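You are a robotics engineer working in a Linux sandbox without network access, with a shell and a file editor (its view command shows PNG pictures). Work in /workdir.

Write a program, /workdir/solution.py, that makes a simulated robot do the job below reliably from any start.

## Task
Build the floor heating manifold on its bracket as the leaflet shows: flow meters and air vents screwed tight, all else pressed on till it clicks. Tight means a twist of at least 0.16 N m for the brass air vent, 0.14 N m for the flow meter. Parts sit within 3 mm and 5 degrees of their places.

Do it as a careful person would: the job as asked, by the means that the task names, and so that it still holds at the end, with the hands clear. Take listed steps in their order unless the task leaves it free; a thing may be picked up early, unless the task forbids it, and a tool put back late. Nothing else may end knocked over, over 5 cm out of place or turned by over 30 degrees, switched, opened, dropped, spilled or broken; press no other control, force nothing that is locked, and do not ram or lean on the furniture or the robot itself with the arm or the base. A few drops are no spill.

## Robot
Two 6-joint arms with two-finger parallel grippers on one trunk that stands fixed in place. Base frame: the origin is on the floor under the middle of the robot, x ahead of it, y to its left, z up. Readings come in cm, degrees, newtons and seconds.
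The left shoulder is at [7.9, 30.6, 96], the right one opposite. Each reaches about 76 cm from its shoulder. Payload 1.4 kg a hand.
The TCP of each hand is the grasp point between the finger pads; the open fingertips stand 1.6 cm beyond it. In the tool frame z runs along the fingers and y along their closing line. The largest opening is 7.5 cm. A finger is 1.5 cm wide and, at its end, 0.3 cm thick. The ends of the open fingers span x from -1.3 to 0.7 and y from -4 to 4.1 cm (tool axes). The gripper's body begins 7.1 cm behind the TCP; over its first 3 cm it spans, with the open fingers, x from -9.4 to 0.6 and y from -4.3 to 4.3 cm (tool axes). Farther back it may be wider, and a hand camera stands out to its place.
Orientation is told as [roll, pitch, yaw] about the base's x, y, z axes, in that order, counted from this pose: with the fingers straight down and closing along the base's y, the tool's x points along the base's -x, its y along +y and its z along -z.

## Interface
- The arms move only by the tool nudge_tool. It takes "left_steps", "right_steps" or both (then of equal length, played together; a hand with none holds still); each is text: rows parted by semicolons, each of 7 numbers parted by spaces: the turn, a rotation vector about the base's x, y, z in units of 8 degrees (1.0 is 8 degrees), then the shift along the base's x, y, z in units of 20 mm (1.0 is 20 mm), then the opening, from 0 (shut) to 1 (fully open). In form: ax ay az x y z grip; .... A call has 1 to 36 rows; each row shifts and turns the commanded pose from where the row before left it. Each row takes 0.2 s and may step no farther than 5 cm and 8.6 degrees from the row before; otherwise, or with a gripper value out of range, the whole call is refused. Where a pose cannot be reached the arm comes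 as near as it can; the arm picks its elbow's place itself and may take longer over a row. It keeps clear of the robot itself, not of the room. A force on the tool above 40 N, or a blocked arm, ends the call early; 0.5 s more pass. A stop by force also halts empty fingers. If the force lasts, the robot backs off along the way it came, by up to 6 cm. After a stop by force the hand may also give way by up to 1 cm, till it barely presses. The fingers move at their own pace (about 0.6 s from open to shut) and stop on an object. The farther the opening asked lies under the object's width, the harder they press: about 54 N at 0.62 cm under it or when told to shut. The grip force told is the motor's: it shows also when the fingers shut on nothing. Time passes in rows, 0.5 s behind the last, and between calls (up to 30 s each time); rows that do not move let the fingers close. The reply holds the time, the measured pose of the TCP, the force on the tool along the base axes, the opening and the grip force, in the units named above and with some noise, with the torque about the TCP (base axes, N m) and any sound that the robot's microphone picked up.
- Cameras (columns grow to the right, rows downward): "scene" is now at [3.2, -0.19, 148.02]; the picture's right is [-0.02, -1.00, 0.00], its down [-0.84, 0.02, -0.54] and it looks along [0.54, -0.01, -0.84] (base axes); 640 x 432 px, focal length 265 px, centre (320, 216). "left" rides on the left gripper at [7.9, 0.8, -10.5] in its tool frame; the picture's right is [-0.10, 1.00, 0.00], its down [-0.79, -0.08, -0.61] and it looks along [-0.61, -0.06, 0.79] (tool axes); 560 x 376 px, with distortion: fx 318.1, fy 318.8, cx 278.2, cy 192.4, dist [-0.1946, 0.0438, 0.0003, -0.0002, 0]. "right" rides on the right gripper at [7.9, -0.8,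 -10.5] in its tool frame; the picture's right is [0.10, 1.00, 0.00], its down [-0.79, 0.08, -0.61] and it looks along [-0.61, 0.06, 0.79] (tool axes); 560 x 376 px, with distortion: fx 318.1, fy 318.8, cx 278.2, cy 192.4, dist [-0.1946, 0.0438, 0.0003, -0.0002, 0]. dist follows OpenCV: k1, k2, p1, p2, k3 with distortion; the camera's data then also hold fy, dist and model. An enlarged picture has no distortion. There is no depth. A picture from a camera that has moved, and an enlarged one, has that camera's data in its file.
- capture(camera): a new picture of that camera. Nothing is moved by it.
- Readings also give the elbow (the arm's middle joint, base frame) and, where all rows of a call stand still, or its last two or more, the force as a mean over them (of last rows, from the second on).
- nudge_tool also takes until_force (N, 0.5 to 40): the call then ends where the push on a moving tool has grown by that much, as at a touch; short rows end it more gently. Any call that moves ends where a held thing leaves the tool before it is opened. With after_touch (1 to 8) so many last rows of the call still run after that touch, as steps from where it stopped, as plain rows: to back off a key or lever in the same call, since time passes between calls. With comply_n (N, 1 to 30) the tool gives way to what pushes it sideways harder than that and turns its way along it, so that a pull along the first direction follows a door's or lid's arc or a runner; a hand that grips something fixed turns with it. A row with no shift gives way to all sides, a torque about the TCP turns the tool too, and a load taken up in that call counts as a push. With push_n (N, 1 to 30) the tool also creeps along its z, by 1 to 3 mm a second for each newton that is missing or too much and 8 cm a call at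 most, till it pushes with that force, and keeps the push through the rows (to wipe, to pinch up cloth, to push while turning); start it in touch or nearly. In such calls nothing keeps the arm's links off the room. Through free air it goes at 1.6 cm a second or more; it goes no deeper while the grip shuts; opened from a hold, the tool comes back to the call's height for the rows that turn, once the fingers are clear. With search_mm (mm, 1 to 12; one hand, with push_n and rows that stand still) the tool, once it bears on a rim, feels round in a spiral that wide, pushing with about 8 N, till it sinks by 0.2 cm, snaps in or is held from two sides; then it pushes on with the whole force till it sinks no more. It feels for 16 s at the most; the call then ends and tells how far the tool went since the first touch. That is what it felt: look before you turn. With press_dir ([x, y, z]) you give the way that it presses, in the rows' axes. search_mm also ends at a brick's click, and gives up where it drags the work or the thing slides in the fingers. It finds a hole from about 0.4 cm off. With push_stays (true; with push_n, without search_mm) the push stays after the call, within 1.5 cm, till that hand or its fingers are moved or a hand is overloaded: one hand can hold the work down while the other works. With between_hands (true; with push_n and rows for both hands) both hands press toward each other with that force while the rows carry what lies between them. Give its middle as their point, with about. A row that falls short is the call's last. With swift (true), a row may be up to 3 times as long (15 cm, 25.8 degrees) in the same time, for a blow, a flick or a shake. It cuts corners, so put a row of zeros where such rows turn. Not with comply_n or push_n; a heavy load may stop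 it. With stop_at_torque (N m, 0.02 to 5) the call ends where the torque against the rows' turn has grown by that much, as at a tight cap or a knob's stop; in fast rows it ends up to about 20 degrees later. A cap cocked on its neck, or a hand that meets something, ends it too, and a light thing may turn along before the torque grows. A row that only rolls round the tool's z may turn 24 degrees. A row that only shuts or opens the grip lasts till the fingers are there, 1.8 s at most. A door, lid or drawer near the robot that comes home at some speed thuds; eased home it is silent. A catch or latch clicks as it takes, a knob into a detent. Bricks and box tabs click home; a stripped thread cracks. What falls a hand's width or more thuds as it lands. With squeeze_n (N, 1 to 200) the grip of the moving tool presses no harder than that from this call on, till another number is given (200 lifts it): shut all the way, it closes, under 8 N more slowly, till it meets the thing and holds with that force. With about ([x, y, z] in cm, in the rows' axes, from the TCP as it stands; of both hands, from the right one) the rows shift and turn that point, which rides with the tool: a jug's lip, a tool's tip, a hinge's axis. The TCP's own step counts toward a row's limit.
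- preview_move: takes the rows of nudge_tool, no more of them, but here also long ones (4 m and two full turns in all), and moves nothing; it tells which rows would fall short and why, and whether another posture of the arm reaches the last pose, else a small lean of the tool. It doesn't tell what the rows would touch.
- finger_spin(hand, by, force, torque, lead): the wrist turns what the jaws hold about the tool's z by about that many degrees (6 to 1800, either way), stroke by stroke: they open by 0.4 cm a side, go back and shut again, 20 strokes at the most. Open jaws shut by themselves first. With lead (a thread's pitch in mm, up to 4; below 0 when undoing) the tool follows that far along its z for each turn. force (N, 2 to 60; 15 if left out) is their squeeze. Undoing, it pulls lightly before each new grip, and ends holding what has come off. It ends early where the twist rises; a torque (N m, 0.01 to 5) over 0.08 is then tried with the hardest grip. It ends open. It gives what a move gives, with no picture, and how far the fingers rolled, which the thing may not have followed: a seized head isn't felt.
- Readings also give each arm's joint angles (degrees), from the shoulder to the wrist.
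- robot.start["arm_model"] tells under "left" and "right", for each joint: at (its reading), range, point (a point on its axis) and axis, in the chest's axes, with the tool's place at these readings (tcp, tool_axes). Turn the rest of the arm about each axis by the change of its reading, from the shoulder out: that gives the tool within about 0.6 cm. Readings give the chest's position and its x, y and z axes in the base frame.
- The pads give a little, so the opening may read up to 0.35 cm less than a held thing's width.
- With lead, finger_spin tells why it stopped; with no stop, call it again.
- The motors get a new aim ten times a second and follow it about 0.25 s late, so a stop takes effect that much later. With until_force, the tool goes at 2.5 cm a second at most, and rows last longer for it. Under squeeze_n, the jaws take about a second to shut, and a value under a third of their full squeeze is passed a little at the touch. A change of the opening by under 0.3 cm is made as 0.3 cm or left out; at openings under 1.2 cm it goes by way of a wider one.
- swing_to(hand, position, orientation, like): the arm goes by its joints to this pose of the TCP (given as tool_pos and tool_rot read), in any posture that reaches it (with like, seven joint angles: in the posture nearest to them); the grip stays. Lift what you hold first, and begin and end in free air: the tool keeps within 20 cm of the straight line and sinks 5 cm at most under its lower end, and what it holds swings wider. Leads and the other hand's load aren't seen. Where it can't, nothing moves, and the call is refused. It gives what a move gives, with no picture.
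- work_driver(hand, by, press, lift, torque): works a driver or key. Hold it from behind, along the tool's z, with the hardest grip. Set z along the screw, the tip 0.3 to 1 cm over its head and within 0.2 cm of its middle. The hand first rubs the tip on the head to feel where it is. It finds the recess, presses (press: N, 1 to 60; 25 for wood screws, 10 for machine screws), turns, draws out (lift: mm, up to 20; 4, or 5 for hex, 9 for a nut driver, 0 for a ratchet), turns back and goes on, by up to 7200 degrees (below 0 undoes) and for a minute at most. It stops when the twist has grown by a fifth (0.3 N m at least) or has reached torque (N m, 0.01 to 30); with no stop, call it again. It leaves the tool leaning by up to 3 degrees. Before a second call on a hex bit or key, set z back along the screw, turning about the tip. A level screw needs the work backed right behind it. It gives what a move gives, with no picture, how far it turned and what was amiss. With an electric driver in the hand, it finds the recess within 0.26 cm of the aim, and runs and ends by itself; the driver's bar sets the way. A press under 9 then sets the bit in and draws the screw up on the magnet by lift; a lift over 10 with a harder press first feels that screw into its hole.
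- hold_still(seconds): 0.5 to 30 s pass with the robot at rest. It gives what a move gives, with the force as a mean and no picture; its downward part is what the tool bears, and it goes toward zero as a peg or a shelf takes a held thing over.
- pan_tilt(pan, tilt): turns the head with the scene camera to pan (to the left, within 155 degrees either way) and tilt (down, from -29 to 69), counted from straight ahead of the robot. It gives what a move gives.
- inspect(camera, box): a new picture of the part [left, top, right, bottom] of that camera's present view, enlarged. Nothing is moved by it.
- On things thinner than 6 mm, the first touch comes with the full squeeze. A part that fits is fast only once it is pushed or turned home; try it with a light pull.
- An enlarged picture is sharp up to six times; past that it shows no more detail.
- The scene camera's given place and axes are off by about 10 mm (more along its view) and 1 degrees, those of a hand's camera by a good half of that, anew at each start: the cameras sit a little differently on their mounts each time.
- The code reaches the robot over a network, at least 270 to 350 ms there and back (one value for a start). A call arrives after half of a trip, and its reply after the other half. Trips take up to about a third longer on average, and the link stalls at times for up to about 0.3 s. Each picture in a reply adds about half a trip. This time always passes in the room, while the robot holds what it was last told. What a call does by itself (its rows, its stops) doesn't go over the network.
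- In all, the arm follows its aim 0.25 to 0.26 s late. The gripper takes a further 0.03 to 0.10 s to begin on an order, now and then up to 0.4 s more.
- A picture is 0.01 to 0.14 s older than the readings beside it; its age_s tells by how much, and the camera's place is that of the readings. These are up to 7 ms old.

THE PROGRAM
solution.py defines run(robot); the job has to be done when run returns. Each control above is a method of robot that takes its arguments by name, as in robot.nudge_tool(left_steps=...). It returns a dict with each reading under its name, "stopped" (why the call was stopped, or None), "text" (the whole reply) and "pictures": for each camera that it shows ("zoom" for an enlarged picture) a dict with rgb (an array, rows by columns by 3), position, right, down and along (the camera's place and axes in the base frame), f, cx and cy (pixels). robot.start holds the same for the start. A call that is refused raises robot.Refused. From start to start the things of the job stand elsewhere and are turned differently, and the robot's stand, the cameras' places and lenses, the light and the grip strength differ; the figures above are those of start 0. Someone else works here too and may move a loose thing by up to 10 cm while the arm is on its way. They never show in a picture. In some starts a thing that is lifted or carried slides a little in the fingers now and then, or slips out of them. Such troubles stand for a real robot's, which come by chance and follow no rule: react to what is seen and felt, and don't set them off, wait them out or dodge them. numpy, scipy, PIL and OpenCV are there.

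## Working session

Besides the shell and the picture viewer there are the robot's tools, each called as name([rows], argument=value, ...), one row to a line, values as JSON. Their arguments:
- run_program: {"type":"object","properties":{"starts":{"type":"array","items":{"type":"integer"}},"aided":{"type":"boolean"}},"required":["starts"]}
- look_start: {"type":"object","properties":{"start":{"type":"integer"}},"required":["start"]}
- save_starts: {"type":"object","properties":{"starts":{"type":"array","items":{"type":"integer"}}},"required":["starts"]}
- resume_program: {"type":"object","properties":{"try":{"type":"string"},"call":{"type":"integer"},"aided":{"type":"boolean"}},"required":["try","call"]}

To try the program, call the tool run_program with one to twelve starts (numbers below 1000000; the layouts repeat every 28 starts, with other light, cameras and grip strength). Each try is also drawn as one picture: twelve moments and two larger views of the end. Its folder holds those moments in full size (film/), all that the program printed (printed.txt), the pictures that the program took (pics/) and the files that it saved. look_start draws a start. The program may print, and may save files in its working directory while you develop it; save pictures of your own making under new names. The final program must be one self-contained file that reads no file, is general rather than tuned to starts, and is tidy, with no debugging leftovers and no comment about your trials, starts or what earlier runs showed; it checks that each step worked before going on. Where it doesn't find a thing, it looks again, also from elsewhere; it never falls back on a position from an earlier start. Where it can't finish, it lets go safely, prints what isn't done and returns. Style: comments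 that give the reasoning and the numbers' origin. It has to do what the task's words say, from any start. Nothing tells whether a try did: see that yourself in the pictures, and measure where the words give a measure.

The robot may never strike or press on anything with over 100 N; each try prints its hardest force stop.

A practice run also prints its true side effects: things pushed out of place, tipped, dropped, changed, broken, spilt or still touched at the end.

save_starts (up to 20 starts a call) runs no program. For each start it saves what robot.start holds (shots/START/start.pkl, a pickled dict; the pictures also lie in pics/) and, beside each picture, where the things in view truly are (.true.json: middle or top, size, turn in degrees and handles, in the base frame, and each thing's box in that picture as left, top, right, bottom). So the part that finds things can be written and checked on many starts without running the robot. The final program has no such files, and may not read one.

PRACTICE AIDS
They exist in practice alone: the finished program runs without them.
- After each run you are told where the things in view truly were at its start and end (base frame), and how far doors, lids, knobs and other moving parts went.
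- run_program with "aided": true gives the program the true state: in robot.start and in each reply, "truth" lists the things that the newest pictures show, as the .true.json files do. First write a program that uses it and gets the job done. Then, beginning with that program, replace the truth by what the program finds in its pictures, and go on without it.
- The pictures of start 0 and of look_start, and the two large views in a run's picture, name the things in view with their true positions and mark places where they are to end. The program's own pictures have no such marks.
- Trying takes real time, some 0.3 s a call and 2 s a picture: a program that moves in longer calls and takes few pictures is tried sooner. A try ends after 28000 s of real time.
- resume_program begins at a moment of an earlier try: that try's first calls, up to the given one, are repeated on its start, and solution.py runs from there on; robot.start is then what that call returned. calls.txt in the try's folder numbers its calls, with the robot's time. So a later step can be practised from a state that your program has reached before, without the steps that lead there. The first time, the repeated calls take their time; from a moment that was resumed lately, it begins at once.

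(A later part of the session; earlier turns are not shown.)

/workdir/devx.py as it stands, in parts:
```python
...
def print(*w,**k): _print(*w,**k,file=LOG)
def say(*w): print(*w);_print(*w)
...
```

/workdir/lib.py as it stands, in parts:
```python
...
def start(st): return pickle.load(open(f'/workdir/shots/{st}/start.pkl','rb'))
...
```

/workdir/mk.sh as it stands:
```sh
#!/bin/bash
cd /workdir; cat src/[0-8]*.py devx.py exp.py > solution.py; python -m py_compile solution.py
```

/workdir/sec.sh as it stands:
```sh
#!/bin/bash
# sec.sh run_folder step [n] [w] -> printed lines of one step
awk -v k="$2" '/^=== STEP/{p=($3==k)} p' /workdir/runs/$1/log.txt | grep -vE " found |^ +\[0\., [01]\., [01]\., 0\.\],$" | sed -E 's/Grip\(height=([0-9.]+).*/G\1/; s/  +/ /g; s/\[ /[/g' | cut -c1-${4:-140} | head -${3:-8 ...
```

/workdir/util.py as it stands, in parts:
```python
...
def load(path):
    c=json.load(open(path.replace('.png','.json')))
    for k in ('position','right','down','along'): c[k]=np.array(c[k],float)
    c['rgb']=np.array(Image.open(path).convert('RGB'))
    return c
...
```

```bash
cd /workdir && python - <<'E'
import pickle,numpy as np,glob
np.set_printoptions(precision=1,suppress=True,linewidth=200)
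R=[]
for d in glob.glob('/workdir/runs/03[1237]_start*'):
    try: L=pickle.load(open(d+'/looks.pkl','rb'))
    except Exception: continue
    R+=[np.r_[l['aim'],l['q']-l['aim']] for l in L if not l['give']]
R=np.array(R);print(len(R))
for lo,hi in ((10,25),(25,35),(35,45),(45,50),(50,55),(55,60),(60,70),(70,90),(90,120),(120,180)):
    r=R[(R[:,2]>=lo)&(R[:,2]<hi)]
    if len(r): print(lo,hi,len(r),'d elbow',np.percentile(r[:,8],[5,50,95]),'d pitch',np.percentile(r[:,9],[5,50,95]))
print(R[np.argsort(-abs(R[:,8]))[:25]])
E
```

```text
3079
10 25 5 d elbow [ 4.6  5.8 10.9] d pitch [-11.8  -4.3  -3. ]
25 35 64 d elbow [-3.   1.6  7.1] d pitch [-4.7 -0.8  2. ]
35 45 269 d elbow [-2.1  0.6  4.4] d pitch [-3.5 -0.4  3.8]
45 50 242 d elbow [-2.3  0.6  3.8] d pitch [-3.2 -0.1  4.5]
50 55 227 d elbow [-1.8  0.4  3.1] d pitch [-2.9 -0.2  2.6]
55 60 183 d elbow [-2.1  0.3  3.2] d pitch [-2.3  0.1  2.2]
60 70 377 d elbow [-1.9  0.2  2.5] d pitch [-2.7  0.2  3.3]
70 90 683 d elbow [-0.9  0.4  2.2] d pitch [-2.5 -0.3  3.1]
90 120 860 d elbow [-1.1  0.4  1.8] d pitch [-2.5  0.   2.1]
120 180 169 d elbow [-1.9  0.2  2. ] d pitch [-2.4  0.   5.4]
[[ 16.   49.2  71.5  57.1  90.   -0.4  -4.9   7.3 -22.4  13.2   0.9   6.4]
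 [ 12.5  47.9  70.3  58.6  90.4  -0.5  -4.2   6.  -18.4  10.5   0.1   4.9]
 [-10.1  65.4  36.9  69.3  76.   45.3   0.   -5.9  14.1 -10.4  -0.9  -1.7]
 [ 35.7  69.1  36.6  36.8 145.6  42.   -0.2   6.1 -12.7   9.5  -0.4  -2.3]
 [  7.5  26.2 112.1  37.7  86.7 -30.5  -5.3   3.4 -12.7   8.6   0.3   5.4]
 [  9.6  49.   65.5  61.8  90.4   0.3  -2.5   3.8 -11.9   6.8   0.    2.8]
 [ 20.3  24.3 113.4  39.3  92.9  24.6  -7.    1.2 -11.9   9.7   0.6   4.4]
 [ -8.   65.7  46.2  57.   79.2  55.2   0.2  -4.5  11.7  -9.8   0.2  -1.6]
 [  1.2  61.   44.1  71.1  92.8  55.7  -0.5  -5.   11.5  -8.4  -0.9  -1.8]
 [ 22.   -9.  153.6  31.8  90.4  -1.9 -13.4   1.1 -11.1   8.9   0.3  -0.7]
 [ 58.2  82.1  15.   52.5 136.3  42.5   0.4  -6.9  11.1  -9.7   2.1  -0.5]
 [ -7.9  65.3  47.5  55.9  78.8  55.3   0.2  -4.2  10.7  -9.1   0.2  -1.4]
 [ 27.2  53.   49.4  -9.4 109.3  -2.6   1.5  -7.2  10.7  32.1 -15.4   6.3]
 [ 58.3  82.4  15.   55.4 137.1  41.9   0.2  -6.3  10.5 -12.4   0.5   0.4]
 [ 18.2 -10.6 151.7  34.2  89.1  -1.4 -10.2   2.  -10.5   8.    0.3   0.1]
 [ 11.9  62.6  48.8  30.8  44.4 -37.4   0.4   3.8 -10.3   6.7   0.5   1. ]
 [ -7.5  63.8  48.8  54.4  80.5  55.    0.1  -3.9  10.2  -7.8  -0.6  -1.6]
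 [ 34.4  58.9  54.7  21.6 134.5  40.5  -0.3   3.   -9.9  10.6   0.1   0.4]
 [ -8.5  75.   25.3  76.1  90.5 -31.3  -0.4   4.4  -9.3   5.5  -0.1  -0.7]
 [ 29.1  59.7  27.3  42.4  86.4  -2.2   0.3  -3.3   9.2  -5.1   2.1   0.8]
 [  1.1  61.   44.2  71.1  92.8  55.7  -0.4  -4.2   9.   -6.6  -0.9  -1.8]
 [ 29.1  58.8  32.9  37.2  85.9  -1.8   0.4  -3.1   8.5  -3.8   2.4   0.5]
 [  5.2  28.  105.2  42.5  86.7 -29.1  -3.1   2.   -7.9   5.7   0.4   3.3]
 [-24.2  67.2  40.3  49.2  56.  -60.8  -0.2  -2.7   7.9  -6.    2.2   1.2]
 [ 28.9  59.3  29.7  41.5  85.2  -1.3   0.4  -3.2   7.8  -4.6   2.9  -0.1]]
```

```bash
cd /workdir && cat > exp.py <<'E'
def go(robot): say('\n'.join(l for l in robot.start['text'].split('\n') if not l.startswith(('chest','head'))))
E
./mk.sh; ./sec.sh 037_start45 2 70 150 | tail -42; ./sec.sh 037_start42 3 12 150 | head -3; ./sec.sh 037_start45 3 90 150 | grep -A8 "stroke"
```

```text
[213 495] hand 0.7 1200 [-0.02 0.05 0.04 -0.08 -0.2 0.06]
[215 499] hand 0.73 1121 [-0. -0.03 -0.07 0.04 0.08 -0.25]
[219 506] width 2.48
[220 510] turned 93.15 False 0.11 2.54
[224 518] width 2.51
[225 524] turned 92.91 False 0.05 2.57
[229 532] width 2.48
[230 537] turned 93.45 False 0.08 2.57
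[234 545] width 2.48
[235 550] turned 93.1 False 0.07 2.6
[239 558] width 2.48
[240 563] turned 93.43 False 0.01 2.54
[244 571] width 2.51
[245 578] turned 92.59 False 0.11 2.54
[249 586] width 2.51
[250 591] turned 93.88 False 0.06 2.54
[254 598] width 2.48
 [255] SAID ['stopped in row 8 (left hand): the force on the tool passed its limit at 40 N (the readings are from after the stop); the commanded pose 
flow meter, left socket: left arm stopped in row 8 (left hand): the force on the tool passed its limit at 40 N (the readings are from after the stop);
 TRUTH flow meter [([62.9, -21.2, 78.6], 0), ([64.5, -27.0, 78.6], 0), ([62.5, 4.0, 89.2], 0)] KNOWN [(array([64.4 , 4.76, 89.53]), 0)] missing []
[262 611] stroke left 1.0 60 22.5 -75.0
[264 620] hand 0.76 1027 [0.02 0.12 0.03 0.15 -0. 0.16]
[266 623] hand 0.72 1191 [-0.04 -0.02 0.02 -0.05 -0.15 0.05]
[268 626] hand 0.75 974 [0.01 -0.07 -0.01 0.01 0.12 -0.39]
[270 631] width 2.51
[271 635] turned 96.1 False 0.12 2.51
[275 643] width 2.51
[276 647] turned 96.33 False 0.12 2.51
[280 655] width 2.48
[281 659] turned 96.44 False 0.11 2.48
[285 668] width 2.48
 [286] SAID ['stopped in row 9 (left hand): the torque grew by the amount asked; the commanded pose is now the measured one']
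[286 670] turned 48.1 True -0.27 2.48
[290 677] width 2.51
 [291] SAID ['stopped in row 5 (left hand): the torque grew by the amount asked; the commanded pose is now the measured one']
[291 680] turned 17.61 True -0.29 2.51
[295 686] width 2.51
[296 688] turned 33.32 False 0.31 2.48
[302 696] hand 0.78 512 [-0.06 -0.12 -0.12 0.09 -0.11 -0.11]
[302 696] inspect flow meter 0.76 157 [-0.1 0.04 0.04 0.02 -0.12 0. ]
DONE 2 flow meter 278 s [62.5, 4.0] t0 z85.8
CHECKPOINT 2 302
=== STEP 3 flow meter middle socket
[254 555] plan 0.84 right flow meter [64.31 -36.7 ] 0.0 (1.15, 0.3, 2.54) 50 45.0 52.5 -7.5
[257 567] thing flow meter 0.9 90 [0.03 0. -0.01 0.06 0. -0. -0.14 -0.02 0. -0.01 -0. -0. ]
[335 760] stroke right 1.0 60 67.5 -15.0
[337 764] hand 0.73 1299 [0.01 0.16 -0.07 0.05 0.03 0.19]
[339 767] hand 0.74 1357 [0.01 -0.01 0.15 0.21 -0.04 0.08]
[341 770] hand 0.27 1509 [-0. -0.03 0.08 -0.18 0.3 0.03]
[344 776] width 2.51
[345 781] turned 82.29 False 0.18 2.48
[350 790] width 2.51
 [351] SAID ['stopped in row 10 (right hand): the torque grew by the amount asked; the commanded pose is now the measured one']
[351 794] turned 59.23 True -0.05 2.51
--
[359 808] stroke right 1.0 60 67.5 -15.0
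[361 818] hand 0.73 1323 [0.04 -0.14 -0.02 -0.02 -0.06 0.04]
[363 821] hand 0.75 1399 [-0.06 0.17 0.06 0.17 0. 0.15]
[365 824] hand 0.29 1485 [0.24 0.06 -0.25 -0.37 0.08 0.17]
[369 832] width 2.51
[370 836] turned 83.17 False 0.07 2.51
[376 847] width 2.51
[377 851] turned 83.78 False 0.0 2.51
[382 860] width 2.48
```

resume_program(try="037_start34", call=819, aided=true)

```text
start 34: the program ran to its end; ended at 1834 s after 0 calls; force stops 4, the hardest at 53 N; side effects: heat head on the floor; picture: runs/040_start34/film.png
truly, at the start (base frame, cm): red flow bar middle [55.5, 31.1, 78.3], turned -5.0 degrees; blue return bar middle [54.8, 23.1, 78.3], turned -5.0 degrees; flow meter middle [68.9, -24.3, 78.6], turned -94.0 degrees; flow meter middle [68.5, -30.3, 78.6], turned -94.0 degrees; flow meter middle [68.0, -36.3, 78.6], turned -94.0 degrees; red locking collar middle [41.7, 4.5, 74.9], turned -114.0 degrees; red locking collar middle [45.9, -1.7, 74.9], turned -81.0 degrees; red locking collar middle [42.1, -12.8, 74.9], turned -69.0 degrees; brass air vent middle [62.9, -23.9, 78.3], turned -94.0 degrees; brass air vent middle [62.0, -35.8, 78.3], turned -94.0 degrees; white valve head middle [41.3, -20.8, 76.7], turned -81.0 degrees; white valve head middle [48.1, -29.2, 76.7], turned -70.0 degrees; white valve head middle [41.3, -39.6, 76.7], turned -79.0 degrees; red thermometer middle [56.5, -23.4, 75.8], turned -94.0 degrees; blue thermometer middle [55.5, -35.3, 75.8], turned -94.0 degrees; bar rest middle [55.9, 27.1, 75.3], turned -95.0 degrees
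truly, at the end (base frame, cm): red flow bar middle [62.5, -0.8, 84.3], turned -90.0 degrees; blue return bar middle [52.5, -0.7, 80.3], turned -90.0 degrees; flow meter middle [62.5, -7.0, 89.0], turned -58.0 degrees; flow meter middle [62.5, -1.5, 89.0], turned -42.0 degrees; flow meter middle [62.5, 4.0, 89.0], turned -64.0 degrees; red locking collar middle [62.5, 4.0, 87.9], turned -54.0 degrees; red locking collar middle [62.5, -7.0, 87.9], turned -73.0 degrees; red locking collar middle [62.5, -1.5, 87.9], turned -48.0 degrees; brass air vent middle [61.5, -19.1, 75.7], turned 84.0 degrees; brass air vent middle [62.5, -13.3, 88.7], turned -78.0 degrees; white valve head middle [52.6, 4.0, 84.8], turned 9.0 degrees; white valve head middle [62.4, -29.7, 2.0], turned -87.0 degrees; white valve head middle [52.5, -1.5, 84.9], turned -79.0 degrees; red thermometer middle [56.3, -23.4, 75.8], turned -91.0 degrees; blue thermometer middle [55.5, -35.4, 75.8], turned -94.0 degrees; drilled parts block middle [62.2, -29.8, 75.1], turned -94.0 degrees
time: 1833.9
left_tool_pos: [29.81, 43.79, 99.95]
left_tool_rot: [-0.6, -11.1, 29.7]
left_force: [-0.4, -0.5, -0.3]
left_torque: [0.0, 0.01, 0.01]
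left_gripper_width: 5.39
left_finger_force: 0.1
left_joint angles: [-30.4, 0.1, 0.0, 99.1, 69.7, 89.2, -0.7]
left_elbow: [7.8, 31.02, 122.41]
right_tool_pos: [31.21, -16.71, 79.13]
right_tool_rot: [1.8, -30.3, 2.9]
right_force: [0.5, 0.8, -0.9]
right_torque: [-0.01, 0.02, 0.01]
right_gripper_width: 7.46
right_finger_force: 0.0
right_joint angles: [31.3, 7.1, 0.0, 148.9, -4.1, 102.2, 24.8]
right_elbow: [10.5, -27.3, 122.2]
right hand out of reach, approached as far as the arm can: row 1 (row 1: the arm would meet the robot's body; short by 1.7 cm and 1.0 degrees)
right joints allow a turn about the tool's z of: [90.0, -150.0]
stops so far: 4, the hardest at 53 N
```

```bash
cd /workdir; ls; wc -l src/*.py; cat mk.sh
```

```text
__pycache__
c1.py
c2.py
c3.py
c4.py
c5.py
c6.py
c7.py
cal.py
dev.py
devarm.py
devx.py
ed.py
exp.py
gl.py
he.py
kin.py
last.sh
lib.py
mk.sh
montage.py
mv.py
ov.py
pics
pk.py
ps.py
runs
sec.sh
shots
sm.sh
solution.py
src
start0
t1.py
t10.py
t11.py
t12.py
t13.py
t14.py
t15.py
t16.py
t2.py
t20.py
t21.py
t22.py
t3.py
t30.py
t31.py
t32.py
t4.py
t40.py
t41.py
t42.py
t43.py
t44.py
t45.py
t46.py
t5.py
t6.py
t7.py
t8.py
t9.py
tmp
util.py
    85 src/00_base.py
   150 src/10_shape.py
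   216 src/20_view.py
   170 src/25_models.py
   176 src/28_find.py
    61 src/30_chain.py
   216 src/40_arm.py
   136 src/45_plan.py
   155 src/50_cell.py
   187 src/55_survey.py
   324 src/60_fitter.py
   228 src/70_job.py
  2104 total
#!/bin/bash
cd /workdir; cat src/[0-8]*.py devx.py exp.py > solution.py; python -m py_compile solution.py
```

```bash
cd /workdir; cat src/00_base.py src/30_chain.py src/40_arm.py
```

```text
from collections import namedtuple
from contextlib import suppress
from functools import cache
from itertools import product

import cv2
import numpy as np
from scipy.spatial import ConvexHull, cKDTree
from scipy.spatial.transform import Rotation

UP = np.array([0.0, 0.0, 1.0])
FINGERS_DOWN = np.diag([-1.0, 1.0, -1.0])       # the tool's axes at roll = pitch = yaw = 0


# ---------------------------------------------------------------- poses (4 x 4, cm and degrees)

def rot(vector):
    """The rotation by a rotation vector in degrees."""
    return cv2.Rodrigues(np.radians(np.asarray(vector, float)))[0]


def rotvec(R):
    return np.degrees(Rotation.from_matrix(R).as_rotvec())


def pose(position=(0, 0, 0), R=None):
    T = np.eye(4)
    T[:3, 3] = position
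    if R is not None:
        T[:3, :3] = R
    return T


def flat(position, yaw=0.0):
    return pose(position, rot([0, 0, yaw]))


def inv(T):
    return pose(-T[:3, :3].T @ T[:3, 3], T[:3, :3].T)


def carry(T, points):
    return np.asarray(points, float) @ T[:3, :3].T + T[:3, 3]


def nudged(T, step, about=None):
    """T turned by step[3:] about a point (its own origin if none is given) and shifted by step[:3]."""
    about = T[:3, 3] if about is None else np.asarray(about, float)
    R = rot(step[3:])
    return pose(about - R @ about + step[:3], R) @ T


def lifted(T, height):
    return pose(height * UP) @ T


def gap(goal, T):
    """The step for nudged() that takes T to goal."""
    return np.r_[goal[:3, 3] - T[:3, 3], rotvec(goal[:3, :3] @ T[:3, :3].T)]


def norm(v):
    return float(np.linalg.norm(v))


def unit(v):
    return np.asarray(v, float) / np.linalg.norm(v, axis=-1, keepdims=True)


def yaw_of(T):
    return float(np.degrees(np.arctan2(T[1, 0], T[0, 0])))


def lean_of(T):
    return float(np.degrees(np.arccos(np.clip(T[2, 2], -1, 1))))


def wrap(angle):
    return (angle + 180.0) % 360.0 - 180.0


def attitude(azimuth, tilt):
    """Tool axes with a level closing line, the fingers raised by tilt from straight down toward azimuth."""
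    return rot([0, 0, azimuth]) @ rot([0, -tilt, 0]) @ FINGERS_DOWN



# ---------------------------------------------------------------- an arm's joints

def turn_about(axis, a, b):
    """The angle that turns a onto b about the axis."""
    return np.degrees(np.arctan2(axis @ np.cross(a, b), a @ b - (axis @ a) * (axis @ b)))


class Chain:
    """The six joints of one arm as robot.start's arm_model tells them: swivel, three pitches, wrist yaw, roll."""

    def __init__(self, model, chest):
        moving = self.moving = [i for i, axis in enumerate(model['axis']) if norm(axis) > 0.5]
        self.rest = np.array(model['at'])[moving]
        self.limits = np.array(model['range'])[moving]
        self.points = np.array(model['point'])[moving] + chest
        self.axes = unit(np.array(model['axis'])[moving])
        axes = Rotation.from_matrix(np.array(model['tool_axes']).T).as_matrix()
        self.tool = pose(np.array(model['tcp']) + chest, axes)
        # The axes of the last two joints meet in the wrist's centre.
        self.wrist = self.points[5] + self.axes[5] * (self.axes[5] @ (self.points[4] - self.points[5]))

    def frames(self, q):
        """The tool's pose, and a point on each joint's axis with that axis."""
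        R, shift, points, axes = np.eye(3), np.zeros(3), [], []
        for point, axis, angle in zip(self.points, self.axes, q - self.rest):
            points.append(R @ point + shift)
            axes.append(R @ axis)
            R = R @ rot(axis * angle)
            shift = points[-1] - R @ point
        return pose(shift, R) @ self.tool, np.array(points), np.array(axes)

    def forward(self, q):
        return self.frames(q)[0]

    def levers(self, q, point):
        """For each joint, how a point that rides on the tool moves (cm) and turns as the joint turns a radian."""
        _, points, axes = self.frames(q)
        return np.hstack([np.cross(axes, point - points), axes])

    def inverse(self, T):
        """The joint angles for a pose of the tool, with the elbow up, or straight if the pose is too far off."""
        (base, shoulder, elbow, hinge), (swivel, pitch, yaw, roll) = self.points[:4], self.axes[[0, 1, 4, 5]]
        motion = T @ inv(self.tool)
        q0 = turn_about(swivel, self.wrist - base, carry(motion, self.wrist) - base)
        motion = nudged(motion, np.r_[0, 0, 0, -q0 * swivel], base)
        new_roll = motion[:3, :3] @ roll
        new_yaw = unit(np.cross(pitch, new_roll)) * np.sign(yaw @ np.cross(pitch, roll))
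        total = turn_about(pitch, yaw, new_yaw)
        R = rot(total * pitch)
        q4 = turn_about(new_yaw, R @ roll, new_roll)
        q5 = turn_about(new_roll, new_yaw, motion[:3, :3] @ yaw)
        span = carry(motion, self.wrist) + R @ (hinge - self.wrist) - shoulder
        upper, fore = elbow - shoulder, hinge - elbow
        cosine = (span @ span - upper @ upper - fore @ fore) / (2 * norm(upper) * norm(fore))
        q2 = np.degrees(np.arccos(np.clip(cosine, -1, 1))) - turn_about(pitch, upper, fore)
        q1 = turn_about(pitch, upper + rot(q2 * pitch) @ fore, span)
        q = self.rest + [q0, q1, q2, total - q1 - q2, q4, q5]
        middle = self.limits.mean(1)
        return middle + wrap(q - middle)


# ---------------------------------------------------------------- moving an arm, and knowing where it truly is

OPENING = 7.5                                   # the gripper's largest opening
STRAIGHT = 14                                   # the elbow's reading when the arm is stretched out
DRAG = np.array([0.08, 0.35, 0.15, 0.6, 0.55, 0.55])    # degrees that friction keeps each joint behind its aim
STIFFNESS = np.array([230, 330, 310, 11.8, 10, 10])     # N m per radian with which each joint seeks its aim
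DROOP = np.array([0, -0.012, 0, -0.04, 0, 0])   # degrees that the hand's weight bends a joint, per cm of lever
FLEX = np.array([0, 2, 2, 50, 50, 0]) * 1e-4    # the same for a load, per N cm
# What may differ between the read and the true pose, as standard deviations: the joints' zeros, their droop,
# the arm's stand, the hand on its wrist, and a rest that holds only near the posture where it was seen.
ERRORS = np.r_[0.7, 0.7, 0.7, 2.0, 2.0, 2.0, 0, 0.01, 0.01, 0.02, 0.02, 0,
               1.2, 1.2, 0.3, 0.4, 0.4, 1.0, 0.05, 0.05, 0.05, 0.2, 0.2, 0.2, 0.07, 0.07, 0.05, 0.15, 0.15, 0.15]


class Trouble(Exception):
    """A step did not go as meant; the text says what was seen."""


class Arm:
    """One arm with its hand and camera. Poses given to and by it are true ones, as far as its pictures have told."""

    def __init__(self, robot, side):
        self.robot, self.side, self.reply = robot, side, robot.start
        self.chain = Chain(robot.start['arm_model'][side], np.array(robot.start['chest position']))
        self.aim = self.goal = self.joints()
        self.limits = self.chain.limits + [1, -1]
        self.limits[2, 0] = STRAIGHT + 1
        self.bias, self.way = np.zeros(6), np.zeros(6)
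        self.opening, self.squeeze = min(self.width(), OPENING), 200
        self.first_view = View(robot.start['pictures'][side])
        self.told_mount = inv(self.chain.forward(self.aim)) @ self.first_view.read
        self.mount = camera_mount(side)
        self.held, self.hold = None, None      # the thing in the fingers, and its pose in the tool's frame
        self.heard = ''                         # the sounds during its moves, since this was last cleared
        self.load = 0.0                         # the weight that hangs on the fingers (N)
        self.errors, self.cov, self.seen_at = np.zeros(len(ERRORS)), np.diag(ERRORS ** 2), self.aim

    # ---- readings

    def joints(self):
        """The joint angles, which are read to 0.1 degree, refined by the TCP, which is read to 0.1 mm."""
        q = np.array(self.reply[self.side + '_joint angles'])[self.chain.moving]
        at = self.chain.forward(q)[:3, 3]
        return q + np.degrees(np.linalg.pinv(self.chain.levers(q, at)[:, :3].T)
                              @ (self.reply[self.side + '_tool_pos'] - at))

    def width(self):
        return self.reply[self.side + '_gripper_width']

    def force(self):
        return np.array(self.reply.get(self.side + '_mean force', self.reply[self.side + '_force']))

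    def twist(self, point):
        """The torque on the tool (N m) about the upright through this point."""
        lever = (self.here()[:3, 3] - point) / 100
        return self.reply[self.side + '_torque'][2] + np.cross(lever, self.force())[2]

    def listen(self, reply):
        self.heard += ' '.join(line for line in reply['text'].split('\n') if line.startswith('heard'))
        return reply

    def clicked(self):
        return 'snap' in self.heard or 'click' in self.heard

    def here(self):
        return self.pose_at(self.joints())

    # ---- the true pose: a Kalman filter over ERRORS, fed by pictures of things that stand fixed

    def fading(self, q):
        """How much of each error carries over from the last picture's posture to q."""
        return np.r_[np.ones(len(ERRORS) - 6), np.full(6, np.exp(-norm(q - self.seen_at) / 60))]

    def pose_at(self, q, errors=None):
        zeros, droop, stand, wrist, rest = (self.errors * self.fading(q) if errors is None else errors).reshape(5, 6)
        T, points, axes = self.chain.frames(q)
        levers = np.cross(axes, carry(T, [-3, 0, -13]) - points)[:, 2]      # of the hand's centre of mass
        bend = (DROOP + droop) * levers - self.load * FLEX * np.cross(axes, T[:3, 3] - points)[:, 2]
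        T = nudged(self.chain.forward(q + zeros + bend), stand, (55, 0, 80))
        return nudged(T @ nudged(np.eye(4), wrist), rest)

    def joints_for(self, T, rounds=3):
        """The joint readings at which the tool truly is at T, or as near to it as the arm stretches."""
        q = self.chain.inverse(T)
        for _ in range(rounds):
            q = self.chain.inverse(T @ inv(self.pose_at(q)) @ self.chain.forward(q))
        return q

    def outlook(self, q):
        """The errors carried over to q, their covariance, and how the pose depends on them."""
        fading = self.fading(q)
        errors = self.errors * fading
        cov = self.cov * np.outer(fading, fading) + np.diag(ERRORS ** 2 * (1 - fading ** 2))
        T = self.pose_at(q, errors)
        slopes = np.array([gap(self.pose_at(q, errors + step), T) for step in 1e-3 * np.eye(len(errors))]).T / 1e-3
        return errors, cov, slopes

    def doubt(self, q):
        """The standard deviations of the true pose at q."""
        _, cov, slopes = self.outlook(q)
        return np.sqrt(np.diag(slopes @ cov @ slopes.T))

    def learn(self, q, T, noise):
        """Takes in that the tool was seen at T, with this covariance, when the joints read q."""
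        errors, cov, slopes = self.outlook(q)
        gain = cov @ slopes.T @ np.linalg.inv(slopes @ cov @ slopes.T + noise)
        self.errors = errors + gain @ gap(T, self.pose_at(q, errors))
        self.cov, self.seen_at = cov - gain @ slopes @ cov, q

    def look(self, thing=None):
        """A picture of the hand's camera, enlarged round a thing if one is given, and the joint readings at it."""
        if thing:
            seen = carry(inv(self.here() @ self.mount) @ thing.pose, thing.shape.middle())
            box = self.first_view.box_round(seen, 1.5 * (thing.shape.size() + 2))
            picture = self.listen(self.robot.inspect(camera=self.side, box=box))['pictures']['zoom']
        else:
            picture = self.listen(self.robot.capture(camera=self.side))['pictures'][self.side]
        view = View(picture)
        return view, self.chain.inverse(view.read @ inv(self.told_mount))

    # ---- moving

    def send(self, aims, rest=0, **options):
        """Commands these joint angles, a row each, and then so many rows of rest."""
        rows, T = [], self.chain.forward(self.aim)
        for aim in aims:
            step = gap(self.chain.forward(aim), T)
            parts = int(max(norm(step[:3]) / 4.9, norm(step[3:]) / 8.5)) + 1       # a row's limits
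            rows += [np.r_[step[3:] / 8, step[:3] / 2] / parts] * parts
            self.aim, T = aim, self.chain.forward(aim)
        rows = [' '.join('%.5f' % v for v in (*row, self.opening / OPENING)) for row in rows + [np.zeros(6)] * rest]
        for i in range(0, len(rows), 36):
            try:
                self.reply = self.listen(self.robot.nudge_tool(**{self.side + '_steps': ';'.join(rows[i:i + 36])},
                                                               squeeze_n=self.squeeze, **options))
                stopped = self.reply['stopped'] or ('out of reach' in self.reply['text'] and 'fell short of a row')
            except self.robot.Refused as refusal:
                stopped = 'refused: %s' % refusal
            if stopped:
                # After a stop the command is where the tool is.
                self.aim = self.goal = self.joints()
                self.bias, self.way = np.zeros(6), np.zeros(6)
                raise Trouble('%s arm %s' % (self.side, stopped))
        if self.held and self.width() < 1:      # the thinnest grip is 1.6 cm wide
            raise Trouble('the %s has left the fingers' % self.held.name)

    def follow(self, path, push=(0, 0, 0), rest=2, **options):
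        """Leads the joints along path, aiming ahead by their drag, and by what makes the tool push (N) at the end."""
        aims = []
        for q in path:
            self.way = np.clip(self.way + (q - self.goal) / 0.04, -1, 1)
            self.goal = q
            aims.append(np.clip(q + self.bias + DRAG * self.way + self.strain(q, self.load * UP + push), *self.limits.T))
        self.send(aims, rest, **options)

    def strain(self, q, force):
        """How far beyond q the joints must aim for the fingertips to exert this force (N)."""
        levers = self.chain.levers(q, carry(self.chain.forward(q), [0, 0, 1]))[:, :3] / 100
        return np.degrees(levers @ force / STIFFNESS)

    def paced(self, path_at, pace):
        """Rows along a path given from 0 to 1, with at most pace cm or twice that in degrees, easing in and out."""
        marks = [self.chain.forward(path_at(s)) for s in np.linspace(0, 1, 5)]
        length = sum(max(norm(step[:3]), norm(step[3:]) / 2) for step in map(gap, marks[1:], marks))
        count = int(1.4 * length / pace) + 1
        share = np.arange(1, count + 1) / count
        return [path_at(s) for s in share - 0.4 * np.sin(2 * np.pi * share) / (2 * np.pi)]

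    def within_reach(self, T):
        """The joint angles for T. At the end of its reach the hand may nod about its fingertips by a few degrees."""
        for nod in sorted(np.arange(-6, 6.1, 0.5), key=abs):
            q = self.joints_for(T @ nudged(np.eye(4), np.r_[0, 0, 0, 0, nod, 0], [0, 0, 1]))
            if q[2] > STRAIGHT + 4 and np.all(q > self.limits[:, 0]) and np.all(q < self.limits[:, 1]):
                return q
        raise Trouble('%s arm cannot reach %s' % (self.side, T[:3, 3].round(1)))

    def straight(self, goal, pace=2.0, start=None):
        """Joint angles for rows along the straight line to the goal."""
        start = self.pose_at(self.goal) if start is None else start
        step = gap(goal, start)
        return self.paced(lambda s: self.within_reach(nudged(start, s * step)), pace)

    def toward(self, goal, pace=2.0):
        """The same, but only as far as the arm reaches."""
        start = self.pose_at(self.goal)
        for share in (1, 0.75, 0.5, 0.25):
            with suppress(Trouble):
                return self.straight(nudged(start, share * gap(goal, start)), pace)
        return []

    def swing(self, start, end, pace):
        """Joint angles for rows that turn the wrist's joints evenly, while the others keep the TCP on a straight line."""
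        ends = [self.chain.forward(q)[:3, 3] for q in (start, end)]

        def at(share):
            q = start + share * (end - start)
            for _ in range(3):
                tcp = self.chain.forward(q)[:3, 3]
                q[:3] += np.degrees(np.linalg.solve(self.chain.levers(q, tcp)[:3, :3].T, ends[0] + share * (ends[1] - ends[0]) - tcp))
                q[2] = max(q[2], min(start[2], end[2], STRAIGHT + 15))
            return q

        return self.paced(at, pace)

    def move(self, path, rest=2):
        """Follows a path through free air. About half of what the joints then lack is sag, and is aimed off."""
        self.follow(path, rest=rest)
        if rest:
            q = self.joints()
            self.bias, self.goal = self.bias + 0.45 * (self.goal - q), q

    def hand(self, opening, squeeze=200):
        self.opening, self.squeeze = opening, squeeze
        self.send([], rest=1)
```

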